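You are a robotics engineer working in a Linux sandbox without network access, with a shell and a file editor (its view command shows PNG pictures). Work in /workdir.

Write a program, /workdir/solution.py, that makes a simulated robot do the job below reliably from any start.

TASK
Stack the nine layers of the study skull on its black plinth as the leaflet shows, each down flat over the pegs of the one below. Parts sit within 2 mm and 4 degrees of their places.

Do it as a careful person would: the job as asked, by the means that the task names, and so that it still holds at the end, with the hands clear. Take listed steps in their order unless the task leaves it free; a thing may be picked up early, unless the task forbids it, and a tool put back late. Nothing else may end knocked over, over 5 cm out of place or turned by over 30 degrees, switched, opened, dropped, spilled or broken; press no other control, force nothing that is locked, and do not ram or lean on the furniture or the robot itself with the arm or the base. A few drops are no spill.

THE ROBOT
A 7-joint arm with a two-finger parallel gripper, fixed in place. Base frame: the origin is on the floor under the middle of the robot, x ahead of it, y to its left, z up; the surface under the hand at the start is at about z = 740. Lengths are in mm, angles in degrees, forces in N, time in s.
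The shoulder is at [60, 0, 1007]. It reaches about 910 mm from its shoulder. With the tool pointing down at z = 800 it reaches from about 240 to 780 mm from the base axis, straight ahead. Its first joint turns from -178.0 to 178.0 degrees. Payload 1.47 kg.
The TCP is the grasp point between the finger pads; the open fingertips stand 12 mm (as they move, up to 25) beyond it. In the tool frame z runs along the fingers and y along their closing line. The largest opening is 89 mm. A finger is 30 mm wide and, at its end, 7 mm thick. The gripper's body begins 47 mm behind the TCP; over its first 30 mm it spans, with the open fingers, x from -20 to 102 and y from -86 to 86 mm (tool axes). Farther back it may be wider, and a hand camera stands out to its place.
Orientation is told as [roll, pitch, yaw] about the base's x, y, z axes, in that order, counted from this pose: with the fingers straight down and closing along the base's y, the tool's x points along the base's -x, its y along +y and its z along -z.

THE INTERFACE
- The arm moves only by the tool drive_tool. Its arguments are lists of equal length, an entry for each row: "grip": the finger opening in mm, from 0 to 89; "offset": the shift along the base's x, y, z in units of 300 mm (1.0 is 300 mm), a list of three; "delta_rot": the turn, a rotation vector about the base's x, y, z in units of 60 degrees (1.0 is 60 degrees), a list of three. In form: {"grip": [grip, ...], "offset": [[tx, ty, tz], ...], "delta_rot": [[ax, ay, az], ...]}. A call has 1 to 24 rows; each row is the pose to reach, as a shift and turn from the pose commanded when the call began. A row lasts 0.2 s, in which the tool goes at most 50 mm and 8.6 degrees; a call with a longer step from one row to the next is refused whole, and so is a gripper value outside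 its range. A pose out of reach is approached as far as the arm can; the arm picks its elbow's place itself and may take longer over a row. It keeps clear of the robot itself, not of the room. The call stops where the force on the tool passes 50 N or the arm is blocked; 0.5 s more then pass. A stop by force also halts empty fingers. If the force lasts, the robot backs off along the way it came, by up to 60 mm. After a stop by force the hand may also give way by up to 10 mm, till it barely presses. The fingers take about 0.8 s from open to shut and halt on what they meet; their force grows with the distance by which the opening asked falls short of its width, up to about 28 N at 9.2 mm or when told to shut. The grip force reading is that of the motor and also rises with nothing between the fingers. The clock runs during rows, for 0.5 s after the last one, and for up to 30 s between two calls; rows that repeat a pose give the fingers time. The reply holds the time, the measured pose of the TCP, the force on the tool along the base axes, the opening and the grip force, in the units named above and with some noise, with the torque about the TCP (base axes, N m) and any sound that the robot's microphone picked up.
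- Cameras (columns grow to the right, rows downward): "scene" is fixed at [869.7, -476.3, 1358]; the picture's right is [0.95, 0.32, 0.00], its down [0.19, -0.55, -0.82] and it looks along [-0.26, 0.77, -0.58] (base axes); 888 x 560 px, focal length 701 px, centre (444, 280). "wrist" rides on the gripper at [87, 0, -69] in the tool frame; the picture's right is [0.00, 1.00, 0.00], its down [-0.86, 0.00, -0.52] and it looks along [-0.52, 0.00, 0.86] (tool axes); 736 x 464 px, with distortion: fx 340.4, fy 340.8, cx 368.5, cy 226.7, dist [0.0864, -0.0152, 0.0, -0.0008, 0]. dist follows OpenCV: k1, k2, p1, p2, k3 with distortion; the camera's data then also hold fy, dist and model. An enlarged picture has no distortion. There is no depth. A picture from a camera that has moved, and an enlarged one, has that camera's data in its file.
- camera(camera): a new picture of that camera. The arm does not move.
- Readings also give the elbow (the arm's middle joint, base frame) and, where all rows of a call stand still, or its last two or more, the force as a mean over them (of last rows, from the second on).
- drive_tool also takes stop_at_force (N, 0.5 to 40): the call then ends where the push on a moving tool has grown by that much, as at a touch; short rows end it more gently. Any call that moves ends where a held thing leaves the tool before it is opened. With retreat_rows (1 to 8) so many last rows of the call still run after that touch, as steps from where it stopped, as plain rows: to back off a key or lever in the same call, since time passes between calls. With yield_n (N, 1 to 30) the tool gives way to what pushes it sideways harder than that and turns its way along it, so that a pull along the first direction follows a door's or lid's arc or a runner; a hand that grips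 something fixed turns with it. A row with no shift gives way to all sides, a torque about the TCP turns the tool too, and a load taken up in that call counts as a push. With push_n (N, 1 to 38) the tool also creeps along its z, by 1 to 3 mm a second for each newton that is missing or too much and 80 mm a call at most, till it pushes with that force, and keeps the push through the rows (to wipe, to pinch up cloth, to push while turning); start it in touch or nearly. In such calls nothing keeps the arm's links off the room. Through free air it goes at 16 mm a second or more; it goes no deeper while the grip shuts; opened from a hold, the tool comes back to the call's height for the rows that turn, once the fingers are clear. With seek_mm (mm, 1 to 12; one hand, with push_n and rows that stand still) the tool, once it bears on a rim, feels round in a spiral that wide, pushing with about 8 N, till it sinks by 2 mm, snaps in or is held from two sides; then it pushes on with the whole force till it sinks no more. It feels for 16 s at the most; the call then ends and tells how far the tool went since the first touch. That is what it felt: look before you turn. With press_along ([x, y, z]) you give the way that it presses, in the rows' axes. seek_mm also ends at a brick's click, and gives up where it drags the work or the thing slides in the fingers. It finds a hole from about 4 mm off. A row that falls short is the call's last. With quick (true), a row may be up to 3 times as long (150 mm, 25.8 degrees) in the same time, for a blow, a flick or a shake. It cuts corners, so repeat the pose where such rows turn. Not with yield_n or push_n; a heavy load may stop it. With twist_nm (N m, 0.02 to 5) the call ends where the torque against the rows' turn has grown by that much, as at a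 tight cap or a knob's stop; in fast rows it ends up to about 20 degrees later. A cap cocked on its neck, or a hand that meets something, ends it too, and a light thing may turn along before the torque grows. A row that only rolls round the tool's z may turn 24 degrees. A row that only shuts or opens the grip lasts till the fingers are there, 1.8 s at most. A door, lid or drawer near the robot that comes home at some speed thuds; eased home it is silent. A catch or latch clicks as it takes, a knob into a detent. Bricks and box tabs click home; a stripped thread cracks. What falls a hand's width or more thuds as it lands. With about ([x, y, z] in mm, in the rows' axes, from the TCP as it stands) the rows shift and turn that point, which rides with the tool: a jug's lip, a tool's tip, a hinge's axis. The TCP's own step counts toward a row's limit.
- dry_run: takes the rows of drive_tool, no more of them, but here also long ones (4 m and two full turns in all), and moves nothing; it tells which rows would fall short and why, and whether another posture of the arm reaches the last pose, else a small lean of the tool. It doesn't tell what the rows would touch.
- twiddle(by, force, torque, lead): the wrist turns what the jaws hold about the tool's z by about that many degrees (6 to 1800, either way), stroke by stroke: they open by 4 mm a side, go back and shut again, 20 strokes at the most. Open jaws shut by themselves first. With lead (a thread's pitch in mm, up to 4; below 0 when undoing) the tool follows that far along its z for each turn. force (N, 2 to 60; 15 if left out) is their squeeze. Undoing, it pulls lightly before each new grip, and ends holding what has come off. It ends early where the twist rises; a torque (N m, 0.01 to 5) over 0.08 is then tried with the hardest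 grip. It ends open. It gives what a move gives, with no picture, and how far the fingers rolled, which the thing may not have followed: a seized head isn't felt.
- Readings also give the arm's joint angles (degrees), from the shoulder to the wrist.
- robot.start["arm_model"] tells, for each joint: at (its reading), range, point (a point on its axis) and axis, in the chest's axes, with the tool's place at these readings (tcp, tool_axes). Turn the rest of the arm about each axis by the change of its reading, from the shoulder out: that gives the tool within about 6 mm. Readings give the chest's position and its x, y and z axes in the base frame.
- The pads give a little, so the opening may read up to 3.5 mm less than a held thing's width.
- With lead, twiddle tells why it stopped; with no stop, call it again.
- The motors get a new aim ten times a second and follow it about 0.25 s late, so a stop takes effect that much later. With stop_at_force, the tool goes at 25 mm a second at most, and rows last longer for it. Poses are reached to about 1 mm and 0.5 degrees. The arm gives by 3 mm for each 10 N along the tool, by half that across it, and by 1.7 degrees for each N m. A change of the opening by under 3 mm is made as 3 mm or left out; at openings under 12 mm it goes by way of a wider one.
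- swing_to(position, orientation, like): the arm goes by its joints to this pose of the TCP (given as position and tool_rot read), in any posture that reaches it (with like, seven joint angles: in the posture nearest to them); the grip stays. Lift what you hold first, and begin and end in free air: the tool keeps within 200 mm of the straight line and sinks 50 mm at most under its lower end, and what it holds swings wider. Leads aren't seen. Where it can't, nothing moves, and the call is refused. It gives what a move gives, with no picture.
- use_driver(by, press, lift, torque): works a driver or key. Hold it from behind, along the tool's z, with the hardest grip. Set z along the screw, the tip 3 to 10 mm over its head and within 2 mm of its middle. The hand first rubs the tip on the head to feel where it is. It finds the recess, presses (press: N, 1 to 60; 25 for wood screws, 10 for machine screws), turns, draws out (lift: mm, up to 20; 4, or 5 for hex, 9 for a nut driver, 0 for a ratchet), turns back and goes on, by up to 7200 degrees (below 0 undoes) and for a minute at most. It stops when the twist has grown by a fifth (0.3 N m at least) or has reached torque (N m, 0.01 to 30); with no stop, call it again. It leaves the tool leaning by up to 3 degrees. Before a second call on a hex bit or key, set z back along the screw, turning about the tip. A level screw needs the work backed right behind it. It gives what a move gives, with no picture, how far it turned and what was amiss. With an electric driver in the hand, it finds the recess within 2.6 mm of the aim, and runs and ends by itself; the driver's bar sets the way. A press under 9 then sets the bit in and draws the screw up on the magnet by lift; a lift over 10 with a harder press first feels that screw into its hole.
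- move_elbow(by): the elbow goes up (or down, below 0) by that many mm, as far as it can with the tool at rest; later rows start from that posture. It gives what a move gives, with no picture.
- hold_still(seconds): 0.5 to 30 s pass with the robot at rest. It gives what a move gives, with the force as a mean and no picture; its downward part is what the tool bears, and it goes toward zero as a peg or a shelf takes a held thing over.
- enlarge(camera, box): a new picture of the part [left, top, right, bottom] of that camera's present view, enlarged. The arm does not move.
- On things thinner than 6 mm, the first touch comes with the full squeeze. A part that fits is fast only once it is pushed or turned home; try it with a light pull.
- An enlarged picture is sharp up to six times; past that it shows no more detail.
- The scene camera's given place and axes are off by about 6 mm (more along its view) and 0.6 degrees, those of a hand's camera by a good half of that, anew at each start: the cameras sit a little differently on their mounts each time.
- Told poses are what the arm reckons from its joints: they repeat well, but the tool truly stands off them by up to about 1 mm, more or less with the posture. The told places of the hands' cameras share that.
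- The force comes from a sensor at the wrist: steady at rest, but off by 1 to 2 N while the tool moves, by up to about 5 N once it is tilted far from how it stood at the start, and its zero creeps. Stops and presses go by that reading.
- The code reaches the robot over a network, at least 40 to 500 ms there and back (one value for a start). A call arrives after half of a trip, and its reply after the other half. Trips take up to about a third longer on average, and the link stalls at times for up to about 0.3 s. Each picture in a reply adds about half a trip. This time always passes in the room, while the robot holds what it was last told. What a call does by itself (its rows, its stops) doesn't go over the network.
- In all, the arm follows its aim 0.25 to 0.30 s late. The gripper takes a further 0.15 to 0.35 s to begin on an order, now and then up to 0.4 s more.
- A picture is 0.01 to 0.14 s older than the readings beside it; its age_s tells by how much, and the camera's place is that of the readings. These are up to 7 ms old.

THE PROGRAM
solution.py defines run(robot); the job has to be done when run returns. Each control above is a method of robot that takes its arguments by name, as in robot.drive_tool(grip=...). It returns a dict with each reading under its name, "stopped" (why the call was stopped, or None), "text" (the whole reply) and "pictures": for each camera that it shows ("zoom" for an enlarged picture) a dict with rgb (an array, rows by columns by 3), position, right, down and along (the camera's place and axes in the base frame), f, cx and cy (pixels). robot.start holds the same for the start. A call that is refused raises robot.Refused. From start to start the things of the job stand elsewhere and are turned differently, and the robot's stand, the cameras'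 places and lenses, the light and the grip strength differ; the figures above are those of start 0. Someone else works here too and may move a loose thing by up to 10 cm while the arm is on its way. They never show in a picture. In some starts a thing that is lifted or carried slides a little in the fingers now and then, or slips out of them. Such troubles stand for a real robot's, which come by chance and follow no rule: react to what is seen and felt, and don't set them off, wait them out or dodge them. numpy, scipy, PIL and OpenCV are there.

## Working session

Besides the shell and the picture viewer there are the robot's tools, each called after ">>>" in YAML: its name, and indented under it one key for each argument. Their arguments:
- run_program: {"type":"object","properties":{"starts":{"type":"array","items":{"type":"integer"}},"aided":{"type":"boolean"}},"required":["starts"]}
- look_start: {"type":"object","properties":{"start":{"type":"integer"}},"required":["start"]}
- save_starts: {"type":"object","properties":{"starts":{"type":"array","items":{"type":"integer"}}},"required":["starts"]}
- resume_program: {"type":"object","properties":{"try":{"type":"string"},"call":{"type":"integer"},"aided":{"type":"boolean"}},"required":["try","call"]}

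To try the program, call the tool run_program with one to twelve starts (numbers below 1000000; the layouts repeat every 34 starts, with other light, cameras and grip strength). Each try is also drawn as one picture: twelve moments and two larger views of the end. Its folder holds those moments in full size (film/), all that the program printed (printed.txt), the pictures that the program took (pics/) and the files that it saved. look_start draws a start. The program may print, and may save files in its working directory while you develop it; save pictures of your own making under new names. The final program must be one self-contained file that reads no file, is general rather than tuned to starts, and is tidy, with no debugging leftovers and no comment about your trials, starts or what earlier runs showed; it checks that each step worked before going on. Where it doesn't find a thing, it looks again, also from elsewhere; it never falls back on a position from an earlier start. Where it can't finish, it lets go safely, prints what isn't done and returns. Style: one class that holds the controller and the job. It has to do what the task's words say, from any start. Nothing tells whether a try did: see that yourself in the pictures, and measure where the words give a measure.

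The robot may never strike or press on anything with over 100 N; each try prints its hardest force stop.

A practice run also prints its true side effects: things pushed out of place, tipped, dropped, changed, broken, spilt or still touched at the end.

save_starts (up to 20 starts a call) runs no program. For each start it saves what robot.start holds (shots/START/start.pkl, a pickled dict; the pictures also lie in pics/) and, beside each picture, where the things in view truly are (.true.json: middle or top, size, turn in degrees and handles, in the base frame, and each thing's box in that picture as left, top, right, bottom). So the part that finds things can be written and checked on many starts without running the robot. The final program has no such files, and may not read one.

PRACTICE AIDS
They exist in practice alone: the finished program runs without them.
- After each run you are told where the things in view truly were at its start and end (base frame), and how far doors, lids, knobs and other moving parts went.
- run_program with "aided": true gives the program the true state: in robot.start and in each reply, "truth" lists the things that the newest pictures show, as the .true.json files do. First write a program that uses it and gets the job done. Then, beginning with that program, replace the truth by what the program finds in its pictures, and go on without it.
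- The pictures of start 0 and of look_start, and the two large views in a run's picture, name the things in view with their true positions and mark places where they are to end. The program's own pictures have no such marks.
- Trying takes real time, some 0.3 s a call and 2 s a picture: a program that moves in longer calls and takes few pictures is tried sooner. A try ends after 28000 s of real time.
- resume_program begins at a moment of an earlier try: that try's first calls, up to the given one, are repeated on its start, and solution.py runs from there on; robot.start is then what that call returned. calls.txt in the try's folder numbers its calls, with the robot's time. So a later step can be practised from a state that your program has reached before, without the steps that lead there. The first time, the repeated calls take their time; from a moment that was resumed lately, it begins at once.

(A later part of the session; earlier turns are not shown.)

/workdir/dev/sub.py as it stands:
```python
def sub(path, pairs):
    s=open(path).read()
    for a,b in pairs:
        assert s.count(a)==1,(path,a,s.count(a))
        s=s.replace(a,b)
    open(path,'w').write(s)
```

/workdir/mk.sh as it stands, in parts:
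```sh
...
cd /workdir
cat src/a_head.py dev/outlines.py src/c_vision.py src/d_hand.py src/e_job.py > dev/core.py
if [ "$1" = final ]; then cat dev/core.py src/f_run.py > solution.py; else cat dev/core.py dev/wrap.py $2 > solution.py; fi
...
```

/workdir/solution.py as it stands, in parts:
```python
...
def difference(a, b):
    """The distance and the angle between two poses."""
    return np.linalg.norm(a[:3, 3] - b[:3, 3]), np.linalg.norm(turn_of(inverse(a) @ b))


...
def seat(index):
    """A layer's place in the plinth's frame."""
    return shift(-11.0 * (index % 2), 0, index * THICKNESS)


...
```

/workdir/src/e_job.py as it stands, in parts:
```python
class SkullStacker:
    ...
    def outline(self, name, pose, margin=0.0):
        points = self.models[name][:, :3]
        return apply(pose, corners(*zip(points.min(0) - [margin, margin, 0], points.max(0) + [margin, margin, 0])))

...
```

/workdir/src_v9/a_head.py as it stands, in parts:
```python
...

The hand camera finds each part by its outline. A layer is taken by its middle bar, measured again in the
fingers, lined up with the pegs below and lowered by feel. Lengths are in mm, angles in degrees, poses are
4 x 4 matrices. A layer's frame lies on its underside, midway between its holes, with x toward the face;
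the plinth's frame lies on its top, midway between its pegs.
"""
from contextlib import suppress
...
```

```bash
cd /workdir && cat src/d_hand.py
```

```text
# ---- The hand

DOWN = np.diag([-1.0, 1, -1, 1])
OUTWARD = np.diag([1.0, -1, -1, 1])
WIDE = 89.0

# Where the fingers may take a layer: its width there, the best x, the ends of the slots beside its bar, and
# how low the tips go.
HOLDS = {
    'chin': (72, 22, (0, 0), 3.5), 'lower teeth': (14, -16.5, (-32, 0), 4.5),
    'upper teeth': (14, -14, (-54, 18), 4.0), 'cheek': (14, -4, (-46, 28), 3.5), 'eye': (14, -12, (-57, 33), 3.5),
    'brow': (14, 0, (-43, 28), 3.5), 'forehead': (14, -14, (-43, 17), 3.5), 'dome': (14, 9.3, (-6, 24), 5.3),
    'crown': (14, KNOB, (0, 0), 17.5)}
SHORT_SLOTS = ('lower teeth', 'dome')


def hand_boxes(opening):
    """The spans of the finger links, the gripper's body, the camera and the wrist, in the tool's frame."""
    links = 53 + 0.38 * opening
    return (((-12, 12), (-links, links), (-100, -36)), ((-25, 25), (-52, 52), (-160, -48)),
            ((-60, 45), (-45, 45), (-240, -83)), ((70, 115), (-50, 50), (-100, -55)),
            ((-60, 60), (-60, 60), (-320, -240)))


def hand_corners(opening):
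    return np.vstack([corners(*spans) for spans in hand_boxes(opening)])


def hand_room(points, opening):
    """The gap between the hand behind its fingers and points in the tool's frame."""
    return min(box_distance(points, *zip(*spans)) for spans in hand_boxes(opening))


def tip_length(opening):
    """How far the fingertips stand beyond the TCP."""
    return np.sqrt(55 ** 2 - (opening / 2 - 9) ** 2) - 29.8


def finger_room(points, opening):
    """The gap between the fingers and points in the tool's frame."""
    points = np.c_[points[:, 0], np.abs(points[:, 1]) - opening / 2, points[:, 2] - tip_length(opening)]
    return min(box_distance(points, (-16, 0, -60), (16, 7, 0)), box_distance(points, (-9, 0, -60), (9, 13, -9.5)))


def fingers_at(floor, pitch, opening):
    """The tool's pose, leaning toward x, with the lowest corner of the fingertips at the height floor."""
    height = floor + 15 * np.sin(np.radians(pitch))
    return shift(z=height) @ spin(y=-pitch) @ OUTWARD @ shift(z=-tip_length(opening))


def holds_of(name, model):
    """The ways to hold a layer, each with the tool's pose in the layer's frame.

    In short slots the fingers lean, as upright they would wedge between the ends. A peg can be pinched from any
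    side, which serves to fetch a layer but is not firm enough to stack it.
    """
    width, best, (first, last), floor = HOLDS[name]
    outline = model[(model[:, 7] == 0) & (np.abs(model[:, 1]) > 5), :2]
    walls = np.vstack([np.c_[outline, np.full(len(outline), z)] for z in (3, 7, THICKNESS)])
    pitches = (16, 24, 30, 36) if name in SHORT_SLOTS else (0, 8, 16, 24, 30, 36)
    holds = []
    for yaw, pitch in product(range(0, 360, 30 if name == 'crown' else 180), pitches):
        past_lowest_corner = 15 * np.cos(np.radians(pitch)) * np.cos(np.radians(yaw))
        for x in (best, *(np.arange(first, last, 4.0) + past_lowest_corner)):
            tool = shift(x) @ spin(z=yaw) @ fingers_at(floor, pitch, width)
            if name in ('chin', 'crown'):
                room, opening = 3.0, width + 14
            else:
                room, opening = max((finger_room(apply(inverse(tool), walls), w), w) for w in (17, 18, 20, 22, 24))
            if room > 0.6:
                cost = pitch + 0.3 * abs(x - best) + 4 * max(2.5 - room, 0)
                holds.append(SimpleNamespace(tool=tool, x=x, opening=opening, width=width, firm=True, cost=cost))
    for x, yaw, pitch in product(pegs_of(name), range(0, 360, 20), (0, 24, 30, 36, 42)):
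        beyond = 15 * np.cos(np.radians(pitch)) - 1 if pitch else 0
        tool = shift(x) @ spin(z=yaw) @ shift(beyond) @ fingers_at(THICKNESS, pitch, 6)
        cost = 40 + pitch + 0.3 * abs(x - best)
        holds.append(SimpleNamespace(tool=tool, x=x, opening=12, width=6, firm=False, cost=cost))
    return holds


def blend(a, b, share):
    rotation = turn(share * turn_of(b[:3, :3] @ a[:3, :3].T)) @ a[:3, :3]
    return frame(rotation, a[:3, 3] + share * (b[:3, 3] - a[:3, 3]))


def spiral(centre, radius, count):
    """Poses on level circles that shrink to their centre."""
    return [shift(*apply(spin(z=45 * i), (r, 0, 0))) @ centre for i, r in enumerate(np.linspace(radius, 0, count))]
```

```bash
cd /workdir && cat src/e_job.py src/f_run.py
```

```text
class SkullStacker:
    """The controller and the job. A step that fails raises RuntimeError; work then goes on from what is seen."""

    def __init__(self, robot):
        self.robot = robot
        self.models = {name: layer_model(name) for name in LAYERS}
        self.models.update(plinth=plinth_model(), pegs=pegs_model(), leaflet=leaflet_model())
        self.holds = {}
        self.shoulder = np.add(robot.start['chest position'], robot.start['arm_model']['point'][1])
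        self.read(robot.start)
        self.opening = self.width
        self.camera = inverse(self.tool) @ camera_of(robot.start['pictures']['wrist'])
        self.mount_error = np.eye(4)
        self.places = {}
        self.spots = []
        self.lost = set()
        self.pegs = None
        self.offset = np.eye(4)
        self.held = None
        self.stacked = 0
        self.nudges = dict.fromkeys(LAYERS, 3)

    # ---- Moving

    def read(self, reply):
        self.reply = reply
        self.width = reply['gripper_width']
        self.tool = frame(Rotation.from_euler('xyz', reply['tool_rot'], degrees=True).as_matrix(),
                          reply['position']) @ DOWN
        self.command = self.tool

    def drive(self, rows, **options):
        """Runs rows of poses. They count from the commanded pose, about which the measured one scatters."""
        origin = self.command
        self.read(self.robot.drive_tool(
            grip=[float(self.opening)] * len(rows),
            offset=[((row[:3, 3] - origin[:3, 3]) / 300).tolist() for row in rows],
            delta_rot=[(turn_of(row[:3, :3] @ origin[:3, :3].T) / 60).tolist() for row in rows], **options))
        if not self.reply['stopped'] and max(difference(self.tool, rows[-1])) < 1.5:
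            self.command = blend(rows[-1], self.tool, 0.25)
        if self.held and (2 * self.width < self.held.width + self.opening
                          or 'left the tool' in str(self.reply['stopped'])):
            held, self.held = self.held, None
            self.places[held.name] = self.tool @ held.pose
            self.lost.add(held.name)
            self.grip(held.opening)
            raise RuntimeError(f'the {held.name} layer has slipped out of the fingers')

    def follow(self, waypoints, step=40.0, **options):
        """Drives through the waypoints, and tells whether the tool got to the last."""
        rows = [self.command]
        for goal in waypoints:
            start = rows[-1]
            distance, angle = difference(start, goal)
            count = int(max(distance / step, angle / 7.5)) + 1
            rows += [blend(start, goal, (i + 1) / count) for i in range(count)]
        rows += [rows[-1]] * 2
        for first in range(1, len(rows), 22):
            part = rows[first:first + 22]
            self.drive(part, **options)
            distance, angle = difference(self.tool, part[-1])
            if self.reply['stopped'] or distance > 8 or angle > 4:
                return False
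        return True

    def move(self, *waypoints, step=40.0):
        if not self.follow(waypoints, step):
            raise RuntimeError(f"the arm did not get to its goal ({self.reply['stopped'] or 'it fell short'})")

    def land(self, *waypoints):
        """Moves, ending with a distinct shift and turn, as the arm leaves out very small steps."""
        goal = waypoints[-1]
        self.move(*waypoints[:-1], shift(z=3) @ goal @ spin(z=1.4), goal)

    def feel_down(self, goal, force):
        """Goes slowly to a pose, stopping at a touch. Returns how far above it the tool ended."""
        start, way = self.command, (goal - self.command)[:3, 3]
        if not self.follow([goal], step=np.clip(np.linalg.norm(way) / 19, 1.2, 2), stop_at_force=force):
            self.command = blend(start, goal, (self.tool - start)[:3, 3] @ way / (way @ way))
        return self.tool[2, 3] - goal[2, 3]

    def wiggle_down(self):
        """Wiggles the held layer under a light push, so that it slides down the pegs' tapers."""
        self.drive(spiral(self.command, 1.8, 22), push_n=6, press_along=[0, 0, -1])
        self.rise(2)

    def seek_holes(self):
        """Feels farther round, till the held layer sinks over the pegs that it rests on."""
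        self.drive([self.command] * 2, push_n=6, seek_mm=4, press_along=[0, 0, -1])

    def circle_in(self, centre):
        """Slides the held layer in shrinking circles. Each layer below is drawn along till it lies in line."""
        centre = shift(z=(self.command - centre)[2, 3]) @ centre
        self.move(*spiral(centre, 0.8 + 0.25 * self.stacked, 14 + 3 * self.stacked), step=3)

    def grip(self, opening):
        self.opening = opening
        self.drive([self.command])

    def rise(self, height, step=20.0):
        self.move(self.pulled_in(shift(z=height) @ self.command), step=step)

    def polar(self, tool):
        """A pose as azimuth, radius, height, tilt (two components) and roll from 'camera outward'."""
        away = tool[:3, 3] - self.shoulder
        local = (spin(z=-heading(away)) @ tool @ OUTWARD)[:3, :3]
        axis = np.cross((0, 0, 1), local[:, 2])
        tilt = axis * tilt_of(local) / max(np.linalg.norm(axis), 1e-9)
        roll = heading((turn(-tilt) @ local)[:, 0])
        return np.array([heading(away), np.hypot(*away[:2]), tool[2, 3], tilt[0], tilt[1], roll])

    def from_polar(self, azimuth, radius, z, tilt_x=0.0, tilt_y=0.0, roll=0.0):
        return (shift(*self.shoulder[:2], z) @ spin(z=azimuth) @ shift(radius) @ spin(tilt_x, tilt_y)
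                @ spin(z=roll) @ OUTWARD)

    def spare_reach(self, tool):
        """How much farther the stretched arm would reach; the last two links are 247 and 76 long."""
        away = tool[:3, 3] - self.shoulder
        along = away @ tool[:3, 2]
        return 641 - np.hypot(np.sqrt(away @ away - along ** 2) - 76, along - 247)

    def bulk(self):
        """The corners of the open hand and its load, in the tool's frame."""
        parts = [hand_corners(WIDE), corners((-16, 16), (-58, 0, 58), (0, 20))]
        if self.held:
            parts.append(self.outline(self.held.name, self.held.pose))
        return np.vstack(parts)

    def leaflet_room(self, tool):
        if 'leaflet' not in self.places:
            return np.inf
        points = apply(inverse(self.places['leaflet']) @ tool, self.bulk())
        return box_distance(points, (0, -210, -150), (310, 210, 0)) - 15

    def allows(self, tool):
        _, radius, *_, roll = self.polar(tool)
        return (self.spare_reach(tool) > 0 and radius > 200 and abs(roll) + tilt_of(tool) < 168
                and self.leaflet_room(tool) > 0)

    def pulled_in(self, tool):
        """The pose, drawn toward the robot as far as the reach and the leaflet ask."""
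        inward = spin(z=self.polar(tool)[0])[:3, 0] * -4
        while min(self.spare_reach(tool) + 3, self.leaflet_room(tool)) < 0 and self.polar(tool)[1] > 250:
            tool = shift(*inward) @ tool
        return tool

    def lifted(self, tool):
        """The pose, raised till the fingers and their load pass over the loose layers and the stack."""
        lowest = apply(tool, self.bulk())[:, 2].min()
        floor = TABLE + BOARD_HEIGHT + 42
        if 'plinth' in self.places:
            top = TABLE + PLINTH_HEIGHT + self.stacked * THICKNESS + (25 if self.held else 45)
            apart = np.linalg.norm((tool - self.places['plinth'])[:2, 3])
            floor = max(floor, top - max(apart - 180, 0))
        return self.pulled_in(shift(z=max(floor - lowest, 0)) @ tool)

    def skirting(self, tool):
        """The pose, pushed aside so that a load passes beside the stack, unless it starts from over it."""
        if not self.held:
            return tool
        start, away = ((pose @ self.held.pose - self.places['plinth'])[:2, 3] for pose in (self.tool, tool))
        berth = min(np.hypot(*start), ASIDE)
        return shift(*away * max(berth / (np.hypot(*away) + 0.1) - 1, 0)) @ tool

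    def travel(self, goal):
        """Goes round the robot to a pose, over all things, rolling as the wrist allows. A load is carried low."""
        start, end = self.polar(self.tool), self.polar(goal)
        if self.held:
            end[2] = min(start[2], end[2])
        start[5] += 360 * round((-self.reply['joint angles'][6] - start[5]) / 360)
        span = np.abs(end - start)
        count = int(max(np.linalg.norm((goal - self.tool)[:3, 3]) / 32, (span[0] + span[3:].sum()) / 7)) + 1
        path = [self.from_polar(*(start + (end - start) * i / count)) for i in range(count + 1)]
        self.land(*(self.lifted(self.skirting(tool)) for tool in path), goal)

    def straighten_arm(self):
        """Brings the elbow back on top, high over the table, where it has swung to the side."""
        if abs(self.reply['joint angles'][2]) < 25:
            return
        azimuth, *_, roll = self.polar(self.tool)
        roll = np.clip(roll, -140, 140)
        self.travel(self.from_polar(azimuth, 430, TABLE + 340, roll=roll))
        try:
            self.read(self.robot.swing_to(position=self.reply['position'], orientation=self.reply['tool_rot'],
                                          like=[float(azimuth), -10, 0, 105, 0, 65, float(-roll)]))
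        except self.robot.Refused:
            self.read(self.robot.move_elbow(by=300))

    # ---- Seeing

    def look(self, around=None):
        """A view of the hand camera, enlarged to the given points, without the fingers."""
        wrist = self.robot.start['pictures']['wrist']
        whole = np.array(wrist['rgb'].shape[1::-1])
        low, high = np.zeros(2), whole
        if around is not None:
            camera = self.tool @ self.mount_error @ self.camera
            lens = SimpleNamespace(camera=camera, f=wrist['f'], centre=np.array([wrist['cx'], wrist['cy']]))
            pixels = project(lens, around)[0]
            low, high = np.clip(pixels.min(0) - 12, 0, whole - 100), np.clip(pixels.max(0) + 12, 100, whole)
        picture = self.robot.enlarge(camera='wrist', box=[int(v) for v in (*low, *high)])['pictures']['zoom']
        view = make_view(picture, self.tool @ self.mount_error @ inverse(self.tool) @ camera_of(picture))
        tip = tip_length(self.width)
        for side in (-1, 1):
            pad = side * self.width / 2
            for spans in (((-17, 17), (pad - side, pad + 8 * side), (tip + 2, tip - 41)),
                          ((-10, 10), (pad, pad + 15 * side), (tip - 7, tip - 41)),
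                          ((-17, 17), (pad + 3 * side, pad + 32 * side), (tip - 37, -60))):
                blank_out(view, apply(self.tool, corners(*spans)))
        return view

    def scene_view(self):
        picture = self.robot.camera(camera='scene')['pictures']['scene']
        return make_view(picture, camera_of(picture))

    def stand_over(self, pose, z, roll=0.0):
        """Brings the open hand over a place, to look at it."""
        self.opening = WIDE
        self.travel(self.pulled_in(self.from_polar(*self.polar(pose)[:2], z, roll=roll)))

    def outline(self, name, pose, margin=0.0):
        points = self.models[name][:, :3]
        return apply(pose, corners(*zip(points.min(0) - [margin, margin, 0], points.max(0) + [margin, margin, 0])))

    def points_of(self, names):
        places = self.places | {LAYERS[i]: self.places['plinth'] @ seat(i) for i in range(self.stacked)}
        return np.vstack([apply(places[name], self.models[name][::4, :3]) for name in names])

    def hide(self, view, name, pose):
        """Leaves out of the view what a layer covers."""
        body = self.models[name][::5, :3]
        blank_out(view, apply(pose, np.vstack([body * [1.05, 1.05, z] for z in (0, 1)])))

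    def match(self, view, name, guess, radius, angles, spread=(10, 10, 8, 15), footless=False):
        """The best fit of a thing near a guess, or None. The foot is left out where it shows no clear edge."""
        model = self.models[name]
        if footless:
            model = model[model[:, 2] > 1]
        guesses = [guess] + search(view, marks_of(name, model), guess, radius, angles, 1.5, 2)
        if angles == ALL_ROUND:
            guesses = all_headings(name, guesses)
        best = max((fit(view, model, pose, spread) for pose in guesses), key=lambda f: f.support * f.score)
        return best if best.support > (0.5 if self.held else 0.6) and best.score > 0.15 else None

    def sight(self, name):
        """Looks at a loose thing from where the hand is, and notes its place."""
        view = self.look(self.outline(name, self.places[name], 20))
        found = self.match(view, name, self.places[name], 50, ALL_ROUND)
        if found:
            self.places[name] = found.pose
            found.upright = shows_brass(view, self.models[name], found.pose)
        return found

    def locate(self, name):
        """Finds a layer that was moved or has fallen: level or leaning near its last place, else anywhere."""
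        self.lost.add(name)
        self.straighten_arm()
        last = self.places[name]
        top = TABLE + PLINTH_HEIGHT + self.stacked * THICKNESS
        near_stack = np.linalg.norm((last - self.places['plinth'])[:2, 3]) < 200
        planes = [shift(*last[:2, 3], z) for z in np.arange(TABLE + 4, (top if near_stack else TABLE) + 25, 12)]
        planes += self.leanings() if near_stack else []
        for roll in (0, 100, -100):
            self.stand_over(last, top + 110, roll)
            view = self.look(shift(*last[:2, 3], TABLE)[:3, 3] + corners((-150, 150), (-150, 150), (10,)))
            fits = [self.match(view, name, plane, 130, ALL_ROUND)
                    for plane in planes if faces(plane, view.camera[:3, 3])]
            best = max(filter(None, fits), key=lambda found: found.score, default=None)
            if best and best.score > 0.6:
                self.places[name] = best.pose
                break
        else:
            self.survey([name])
        self.lost.discard(name)

    def leanings(self):
        """Tilted planes in which a layer may lean on the plinth or on the stack."""
        supports = [(['plinth'], [22]), (LAYERS[:self.stacked], [22, 36, 50, 64, 78])]
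        return [plane for names, tilts in supports if names for tilt in tilts
                for plane in touching_planes(self.points_of(names), tilt)]

    def survey(self, names):
        """Searches the table from above, turning farther and farther from the plinth, or at first from the hand."""
        azimuth = self.polar(self.places.get('plinth', self.tool))[0]
        least = {name: 0.5 if name == 'plinth' else 0.65 for name in names}
        best = dict(least)
        self.opening = WIDE
        self.straighten_arm()
        for swing, tilt in ((0, 40), (-30, 34), (30, 34), (-65, 34), (65, 34), (0, 20)):
            self.travel(self.from_polar(np.clip(azimuth + swing, -110, 110), 450, TABLE + 400, 0, -tilt))
            self.pick_out(self.look(), best, self.from_polar(azimuth + swing, 520, 0))
            if all(score > (0.55 if name == 'plinth' else 0.8) for name, score in best.items()):
< truncated lines 295-406 >
...return best

    def shun(self, name, hold):
        """Has the next plan prefer holds from other directions."""
        for similar in self.holds[name]:
            similar.cost += 50 * (difference(similar.tool, hold.tool)[1] < 15)

    def approach(self, name, direct_only):
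        """Brings the fingers over a layer, looking at it again till it lies where it was last seen."""
        for _ in range(6):
            before = self.places[name]
            hold = self.plan(name, before, direct_only)
            if not hold:
                self.lost.add(name)
                raise RuntimeError(f'the {name} layer lies where the hand cannot take it')
            self.opening = hold.opening
            try:
                self.travel(self.pulled_in(before @ shift(z=42) @ hold.tool))
            except RuntimeError:
                self.shun(name, hold)
                raise
            found = self.sight(name)
            if not found:
                self.locate(name)
                continue
            distance, angle = difference(before, found.pose)
            if distance < 15 and angle < 8 and self.spare_reach(found.pose @ hold.tool) > -3:
                if not found.upright:
                    self.shun(name, hold)
                    raise RuntimeError(f'the {name} layer lies upside down')
                return hold
        raise RuntimeError(f'the hand could not be brought to the {name} layer')

    def grasp(self, name, hold):
        pose = self.places[name]
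        self.land(pose @ shift(z=15) @ hold.tool)
        press = 0 if hold.firm else 1.8
        reached = abs(self.feel_down(pose @ shift(z=-press) @ hold.tool, 5)) < 2.5 + press
        if reached:
            self.grip(max(hold.width - 14, 0))
        if not (reached and max(hold.width - 5, 2) < self.width < hold.width + 3):
            self.grip(hold.opening)
            for similar in self.holds[name]:
                similar.cost += 50 * (abs(similar.x - hold.x) < 3 and similar.firm == hold.firm)
            raise RuntimeError(f'the fingers did not get hold of the {name} layer')
        self.held = SimpleNamespace(name=name, pose=inverse(self.tool) @ pose, width=self.width,
                                    opening=max(hold.opening, self.width + 3.8))
        del self.holds[name]

    def pick(self, name, direct_only=False):
        hold = self.approach(name, direct_only)
        self.grasp(name, hold)
        self.rise(15, step=5)
        return hold

    def measure_held(self):
        """Finds how the layer sits in the fingers, and tells whether it was seen."""
        expected = self.tool @ self.held.pose
        view = self.look(self.outline(self.held.name, expected, 8))
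        found = self.match(view, self.held.name, expected, 20, range(-20, 21, 4), (5, 5, 8, 8))
        if found:
            self.held.pose = inverse(self.tool) @ found.pose
        return bool(found)

    def free_place(self):
        """A place where a layer once lay, clear of all things, from which the held one can be taken directly."""
        name = self.held.name
        things = self.points_of({'plinth', *LAYERS} - {name})
        box = self.outline(name, np.eye(4))[:, :2]
        options = []
        for (azimuth, radius), inward, yaw in product(self.spots, (0, 50, 100), range(0, 360, 30)):
            pose = self.from_polar(azimuth, radius - inward, TABLE + BOARD_HEIGHT, roll=yaw) @ OUTWARD
            tool = pose @ inverse(self.held.pose)
            room = box_distance(apply(inverse(pose), things)[:, :2], box.min(0), box.max(0))
            if room > 10 and (not inward or radius - inward > 520) and self.can_hold(tool, things):
                distance, angle = difference(self.tool, tool)
                cost = 2 * inward + max(radius - 640, 0) + 0.1 * distance + 0.3 * angle - 3 * min(room, 30)
                options.append((cost, pose))
        best, least = None, np.inf
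        for cost, pose in sorted(options, key=lambda option: option[0])[:40]:
            hold = cost < least and self.plan(name, pose, True)
            if hold and cost + 5 * hold.effort < least:
                best, least = pose, cost + 5 * hold.effort
        if best is None:
            raise RuntimeError(f'there is no free place for the {name} layer')
        return best

    def set_aside(self):
        self.travel(shift(z=20) @ self.free_place() @ inverse(self.held.pose))
        self.put_down()

    def put_down(self):
        """Lowers the held layer on what is below it, and lets go."""
        height = (self.tool @ self.held.pose)[2, 3] - TABLE
        self.feel_down(shift(z=-height - 4) @ self.tool, 4)
        self.let_go()

    def let_go(self):
        """Opens the fingers a little and draws them out.

        Shutting them then tells whether the layer came along; if so, it is set back and they are wiggled free.
        """
        held, self.held = self.held, None
        down = self.command
        self.places[held.name] = self.tool @ held.pose
        for wiggle in (0, 4, -5, 6, -7):
            self.grip(held.opening)
            if wiggle:
                self.move(*(down @ spin(z=share * wiggle) for share in (1, -1, 0.5, 0)))
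            self.rise(26, step=5)
            self.grip(0)
            if self.width < held.width / 2:
                self.grip(WIDE)
                return
            self.feel_down(down, 4)
        self.held = held
        raise RuntimeError(f'the {held.name} layer hangs on the fingers')

    # ---- Stacking

    def sight_top(self, margin, radius, angles):
        """Notes the plinth's place by what is uppermost on it, and tells whether that was seen."""
        name, place = (LAYERS[self.stacked - 1], seat(self.stacked - 1)) if self.stacked else ('pegs', np.eye(4))
        expected = levelled(self.places['plinth'], TABLE + PLINTH_HEIGHT) @ place
        view = self.look(self.outline(name, expected, margin))
        if self.held:
            self.hide(view, self.held.name, self.tool @ self.held.pose)
        found = self.match(view, name, expected, radius, angles, (10, 3, 0.2, 10), footless=name in LAYERS)
        if not found or abs((found.pose - expected)[2, 3]) > 5:
            return False
        self.places['plinth'] = levelled(found.pose) @ inverse(place)
        return True

    def measure_stack(self):
        """Looks past the held layer at the top of the stack, and notes where its pegs will put that layer."""
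        def merit(tool):
            _, radius, *_, roll = self.polar(tool)
            return (min(self.spare_reach(tool), self.leaflet_room(tool), radius - 215, 30)
                    - 5 * max(abs(roll) - 160, 0) - 0.06 * difference(self.tool, tool)[0] - 0.01 * radius)

        for _ in range(3):
            before = levelled(self.places['plinth'])
            goal = before @ seat(self.stacked) @ inverse(self.held.pose)
            aside = max((shift(z=60) @ goal @ shift(0, side * ASIDE) for side in (-1, 1)), key=merit)
            self.travel(self.pulled_in(aside))
            if not self.measure_held():
                raise RuntimeError(f'the {self.held.name} layer is not seen in the fingers')
            if not self.sight_top(10, 30, range(-20, 21, 4)):
                break
            distance, angle = difference(before, self.places['plinth'])
            if distance < 15 and angle < 8:
                unmoved = distance < 3.5 and angle < 1.5
                self.pegs = blend(before, self.places['plinth'], 0.5 if unmoved else 1) @ seat(self.stacked)
                return
        self.lost.add('plinth')
        raise RuntimeError('the stack is not where it was')

    def put_on(self):
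        """Lowers the held layer over the pegs until it lies flat, centres it over the plinth, and lets go."""
        def above(height, offset=np.eye(4)):
            return shift(z=height) @ self.pegs @ inverse(self.held.pose @ offset)

        def gap():
            return (self.tool - above(0))[2, 3]

        for _ in range(3):
            self.measure_stack()
            self.land(above(30), above(PEG_HEIGHT + 4))
            if self.held.name != 'crown' and self.measure_held():
                self.land(above(PEG_HEIGHT + 4))
            self.feel_down(above(-8), 5)
            if gap() > 1.5:
                self.wiggle_down()
            if abs(gap() - PEG_HEIGHT) < 3:
                self.seek_holes()
            if abs(gap()) < 2.5:
                self.circle_in(above(0, self.offset))
                self.pegs[:2, 3] = (self.tool @ self.held.pose)[:2, 3]
                self.let_go()
                return
            self.rise(20, step=5)
        raise RuntimeError(f'the {self.held.name} layer does not go over the pegs')

    def match_on_pegs(self, view, name):
        return self.match(view, name, self.pegs, 10, [0], UPRIGHT, footless=True)

    def seen_offset(self, view, name):
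        """A layer's offset from its place on the plinth, or None unless it is seen flat on its pegs."""
        found = self.match_on_pegs(view, name)
        free = found if name == 'crown' else self.match(view, name, self.pegs, 10, [0], footless=True)
        if not (found and free):
            return None
        off = inverse(self.pegs) @ free.pose
        if np.hypot(*off[:2, 3]) > 3.2 or abs(off[2, 3]) > 2.5 or tilt_of(off) > 1.5:
            return None
        implied = found.pose @ inverse(seat(self.stacked))
        for index in range(self.stacked + 1):
            self.hide(view, LAYERS[index], implied @ seat(index))
        plinth = self.match(view, 'plinth', implied, 5, [0], UPRIGHT)
        if not plinth or difference(implied, plinth.pose)[0] > 4.5:
            self.lost.add('plinth')
            return None
        return inverse(plinth.pose @ seat(self.stacked)) @ found.pose

    def is_seated(self, name):
        """Looks whether a layer lies flat on its pegs, and notes its offset.

        Of a seated crown only the knob stands out; it is at the right height if the views from both ends agree.
        """
        self.pegs = levelled(self.pegs, TABLE + PLINTH_HEIGHT + self.stacked * THICKNESS)
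        first = self.seen_offset(self.view_plinth(), name)
        second = self.seen_offset(self.view_plinth(other_end=True), name) if name == 'crown' else first
        if first is None or second is None or difference(first, second)[0] > 2.3:
            return False
        self.offset = blend(first, second, 0.5)
        self.places['plinth'] = self.pegs @ inverse(seat(self.stacked))
        return True

    def confirm_seat(self, name):
        if not self.is_seated(name):
            self.lost.add(name)
            raise RuntimeError(f'the {name} layer does not lie flat in its place')

    def tolerance_used(self):
        """The offset of the uppermost layer, as a share of what is allowed."""
        return np.divide(difference(np.eye(4), self.offset), TOLERANCE).max()

    def nudge(self, name):
        """Takes the uppermost layer again and slides it, within the play of the pegs, over the plinth's middle."""
        hold = self.plan(name, self.pegs, True)
        if not hold:
            return
        self.opening = hold.opening
        self.travel(shift(z=42) @ self.pegs @ hold.tool)
        found = self.match_on_pegs(self.look(self.outline(name, self.pegs, 10)), name)
        self.places[name] = found.pose if found else self.pegs
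        self.grasp(name, hold)
        self.circle_in(self.places[name] @ inverse(self.offset) @ hold.tool)
        self.pegs = self.tool @ self.held.pose
        self.let_go()

    def find_stack(self):
        """Finds the bare plinth anew, or the stack by its uppermost layer, unless a stray one may hide that."""
        def seen_from(roll):
            top = self.places['plinth'] @ seat(self.stacked)
            self.stand_over(top, top[2, 3] + 130, roll)
            return self.sight_top(110, 120, ALL_ROUND)

        if not self.stacked:
            self.survey(['plinth'])
        elif LAYERS[self.stacked] not in self.lost and not any(map(seen_from, (0, 100, -100))):
            self.stacked -= 1
            self.lost.add(LAYERS[self.stacked])
            self.offset = np.eye(4)
        self.lost.discard('plinth')
        self.pegs = None

    # ---- The job

    def prepare(self):
        """Finds all things, and calibrates the hand camera."""
        self.rise(max(TABLE + 340 - self.tool[2, 3], 0))
        self.survey(['plinth'])
        self.survey(['plinth', *LAYERS])
        self.find_leaflet()
        spots = [self.polar(self.places[name])[:2] for name in LAYERS]
        self.calibrate()
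        self.calibrate_height()
        self.spots = spots

    def stack_next(self):
        if 'plinth' in self.lost:
            self.find_stack()
        name = LAYERS[self.stacked]
        let_go_there = self.pegs is not None and difference(self.pegs, self.places[name])[0] < 35
        if not (let_go_there and self.is_seated(name)):
            if name in self.lost:
                self.locate(name)
            self.straighten_arm()
            if not self.pick(name).direct:
                self.set_aside()
                self.pick(name, direct_only=True)
            self.put_on()
            self.confirm_seat(name)
        while self.nudges[name] and self.tolerance_used() > 0.4:
            self.nudges[name] -= 1
            self.nudge(name)
            self.confirm_seat(name)
        if self.tolerance_used() > 1:
            print(f'The {name} layer lies on its pegs, but could not be brought close enough to its place.')
        self.lost.discard(name)
        self.pegs = None
        self.stacked += 1

    def clear_hand(self):
        """Draws the hand out of wherever it is, and empties it."""
        self.rise(25, step=8)
        if self.held:
            self.set_aside()

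    def withdraw(self):
        """Lets go of what is still held, and lifts the hand clear."""
        for step in (self.set_aside, self.put_down, self.let_go):
            with suppress(RuntimeError, self.robot.Refused):
                if self.held:
                    step()
        with suppress(RuntimeError, self.robot.Refused):
            self.rise(80)

    def work(self):
        troubles, in_trouble = [0] * len(LAYERS), False
        while self.stacked < len(LAYERS) and max(troubles) < TROUBLES_PER_LAYER:
            try:
                if in_trouble:
                    self.clear_hand()
                if not self.spots:
                    self.prepare()
                self.stack_next()
                in_trouble = False
            except (RuntimeError, self.robot.Refused) as trouble:
                print(f'Trouble: {trouble}.')
                troubles[self.stacked] += 1
                in_trouble = True
        self.withdraw()
        if self.stacked < len(LAYERS):
            print('Giving up. Not stacked: ' + ', '.join(LAYERS[self.stacked:]) + '.')
        else:
            print('All nine layers are stacked.')


def run(robot):
    SkullStacker(robot).work()
```

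```bash
cd /workdir && cp -r src src_v10 && python3 - <<'E'
import sys
sys.path.insert(0,'dev')
from sub import sub
sub('src/e_job.py',[("difference(first, second)[0] > 2.3","difference(first, second)[0] > 2.8")])
sub('src/a_head.py',[('''The hand camera finds each part by its outline. A layer is taken by its middle bar, measured again in the
fingers, lined up with the pegs below and lowered by feel. Lengths are in mm, angles in degrees, poses are
4 x 4 matrices. A layer's frame lies on its underside, midway between its holes, with x toward the face;
the plinth's frame lies on its top, midway between its pegs.
''','''The hand camera finds each part by its outline. A layer is taken, measured again in the fingers, lined up
with the pegs below, lowered by feel and centred within the play of the pegs; a look then checks its seat.

Lengths are in mm, angles in degrees, poses are 4 x 4 matrices. A layer's frame lies on its underside, midway
between its holes, with x toward the face; the plinth's frame lies on its top, midway between its pegs.
''')])
E
./mk.sh final && cp solution.py final_v4.py && awk 'length>120' solution.py | wc -l && grep -n "print\|open(\|save\|truth\|time\." solution.py; sed -n 290,410p src/e_job.py
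```

```text
1245 solution.py
0
1203:            print(f'The {name} layer lies on its pegs, but could not be brought close enough to its place.')
1234:                print(f'Trouble: {trouble}.')
1239:            print('Giving up. Not stacked: ' + ', '.join(LAYERS[self.stacked:]) + '.')
1241:            print('All nine layers are stacked.')
        self.straighten_arm()
        for swing, tilt in ((0, 40), (-30, 34), (30, 34), (-65, 34), (65, 34), (0, 20)):
            self.travel(self.from_polar(np.clip(azimuth + swing, -110, 110), 450, TABLE + 400, 0, -tilt))
            self.pick_out(self.look(), best, self.from_polar(azimuth + swing, 520, 0))
            if all(score > (0.55 if name == 'plinth' else 0.8) for name, score in best.items()):
                return
        self.pick_out(self.scene_view(), best, self.from_polar(azimuth, 520, 0))
        missing = [name for name in names if best[name] == least[name]]
        if missing:
            raise RuntimeError('not found: ' + ', '.join(missing))

    def pick_out(self, view, best, middle):
        """Notes the places of those things that this view shows better than earlier ones."""
        for index in range(self.stacked):
            self.hide(view, LAYERS[index], self.places['plinth'] @ seat(index))
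        for name in [name for name, score in best.items() if score < 0.9]:
            plane = shift(*middle[:2, 3], TABLE + (PLINTH_HEIGHT if name == 'plinth' else BOARD_HEIGHT))
            model = self.models[name]
            for guess in all_headings(name, search(view, marks_of(name, model), plane, 480, ALL_ROUND, 2.5, 4)):
                found = fit(view, model, guess, (10, 4, 4, 10), (6, 3, 2, 1.5))
                score = found.score - 0.13 * (name == 'crown' and not shows_brass(view, model, found.pose))
                if score > best[name]:
                    best[name], self.places[name] = score, found.pose

    def find_leaflet(self):
        """Finds the leaflet that stands behind the plinth, to keep the hand off it."""
        first = self.robot.start['pictures']['scene']
        plane = spin(z=heading(self.places['plinth'][:3, 3])) @ shift(700, 0, TABLE)
        for get_view in (lambda: make_view(first, camera_of(first)), self.scene_view, self.look):
            view = get_view()
            for guess in search(view, marks_of('leaflet', None), plane, 500, range(-80, 81, 2), 10, 8):
                found = fit(view, self.models['leaflet'], guess @ spin(y=LEAFLET_LEAN - 90), (40, 10, 1, 5),
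                            (60, 30, 15, 8, 4))
                if found.score > 0.62:
                    self.places['leaflet'] = found.pose
                    return

    def calibrate(self):
        """Finds how the hand camera truly sits, but for its height, by looking at one layer from several sides."""
        def stations(name):
            azimuth = self.polar(self.places[name])[0]
            middle = shift(*self.places[name][:2, 3], TABLE + BOARD_HEIGHT + THICKNESS) @ spin(z=azimuth)
            return [middle @ spin(z=roll) @ shift(x, y, z) @ OUTWARD for roll, x, y, z in (
                (-20, 40, 0, 170), (-50, 0, 50, 95), (-135, 0, 0, 70), (50, 0, -50, 95), (135, 0, 0, 70))]

        def misses(values):
            error, pose = (frame(turn(v[3:]), v[:3]) for v in (values[:6], values[6:]))
            seen = [(apply(inverse(tool @ error @ self.camera) @ last @ pose, found.points) * found.planes).sum(1)
                    + 0.15 * found.size for tool, found in sightings]
            return np.concatenate([*seen, values[:6] / [5, 5, 0.01, 0.5, 0.5, 0.5]])

        for name in sorted(LAYERS[1:6], key=lambda name: abs(self.polar(self.places[name])[1] - 470)):
            if not all(map(self.allows, stations(name))):
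                continue
            sightings = []
            for station in stations(name):
                self.travel(station)
                found = self.sight(name)
                if not found:
                    break
                sightings.append((self.tool, found))
            else:
                last = self.places[name]
                result = least_squares(misses, np.zeros(12))
                if np.std(result.fun) < 0.3:
                    self.mount_error = frame(turn(result.x[3:6]), result.x[:3])
                    return
        raise RuntimeError('the hand camera could not be calibrated')

    def view_plinth(self, other_end=False):
        """A view from over one end of the plinth, where none of its sides shows."""
        plinth = levelled(self.places['plinth'])
        over_end = shift(5, 0, self.stacked * THICKNESS + 130) @ spin(y=-10) @ OUTWARD
        ends = [self.polar(plinth @ spin(z=yaw) @ over_end) for yaw in (0, 180)]
        *place, roll = sorted(ends, key=lambda end: abs(end[5]))[other_end]
        self.opening = WIDE
        self.travel(self.pulled_in(self.from_polar(*place, np.clip(roll, -155, 155))))
        return self.look(np.vstack([self.outline('plinth', plinth, 8),
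                                    self.outline(LAYERS[self.stacked], plinth @ seat(self.stacked), 8)]))

    def calibrate_height(self):
        """Sets the hand camera's height on the tool by the plinth, whose top is at a known height."""
        found = self.match(self.view_plinth(), 'plinth', levelled(self.places['plinth']), 30, range(-10, 11, 5),
                           (10, 10, 0.3, 15))
        if not found:
            raise RuntimeError('the plinth is not where it was')
        excess = found.pose[2, 3] - TABLE - PLINTH_HEIGHT
        self.mount_error = shift(z=excess) @ self.mount_error
        self.places['plinth'] = levelled(found.pose, TABLE + PLINTH_HEIGHT)

    # ---- Picking

    def can_hold(self, tool, things, opening=WIDE):
        return (self.allows(tool) and self.allows(shift(z=25) @ tool)
                and apply(tool, hand_corners(opening))[:, 2].min() > TABLE + BOARD_HEIGHT + 4
                and hand_room(apply(inverse(tool), things), opening) > PEG_HEIGHT)

    def plan(self, name, pose, direct_only):
        """The best hold on a layer at a pose. It is direct if the arm can keep it all the way to the stack."""
        if name not in self.holds:
            self.holds[name] = holds_of(name, self.models[name])
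        target = self.places['plinth'] @ seat(LAYERS.index(name))
        things = self.points_of({'plinth', *LAYERS} - {name})
        best, least = None, np.inf
        for hold in sorted(self.holds[name], key=lambda hold: hold.cost):
            tool = pose @ hold.tool
            if (hold.cost < least and (hold.firm or not direct_only) and self.can_hold(tool, things, hold.opening)
                    and finger_room(apply(inverse(pose @ shift(z=15) @ hold.tool), things), hold.opening) > 0):
                upright = tilt_of(hold.tool) < 20
                hold.direct = hold.firm and (upright or direct_only) and self.can_hold(target @ hold.tool, things)
                crowded = min(finger_room(apply(inverse(tool), things), w) for w in (hold.width, hold.opening)) < 1
                rolls = [abs(self.polar(end @ hold.tool)[5]) for end in (pose, target)[:1 + hold.direct]]
                hold.effort = (hold.cost + 50 * (not hold.direct) + 150 * crowded + 2 * max(tilt_of(tool) - 42, 0)
                               + sum(0.01 * roll + 0.5 * max(roll - 140, 0) for roll in rolls))
                if hold.effort < least and (hold.direct or not direct_only):
                    best, least = hold, hold.effort
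        return best

    def shun(self, name, hold):
        """Has the next plan prefer holds from other directions."""
        for similar in self.holds[name]:
```

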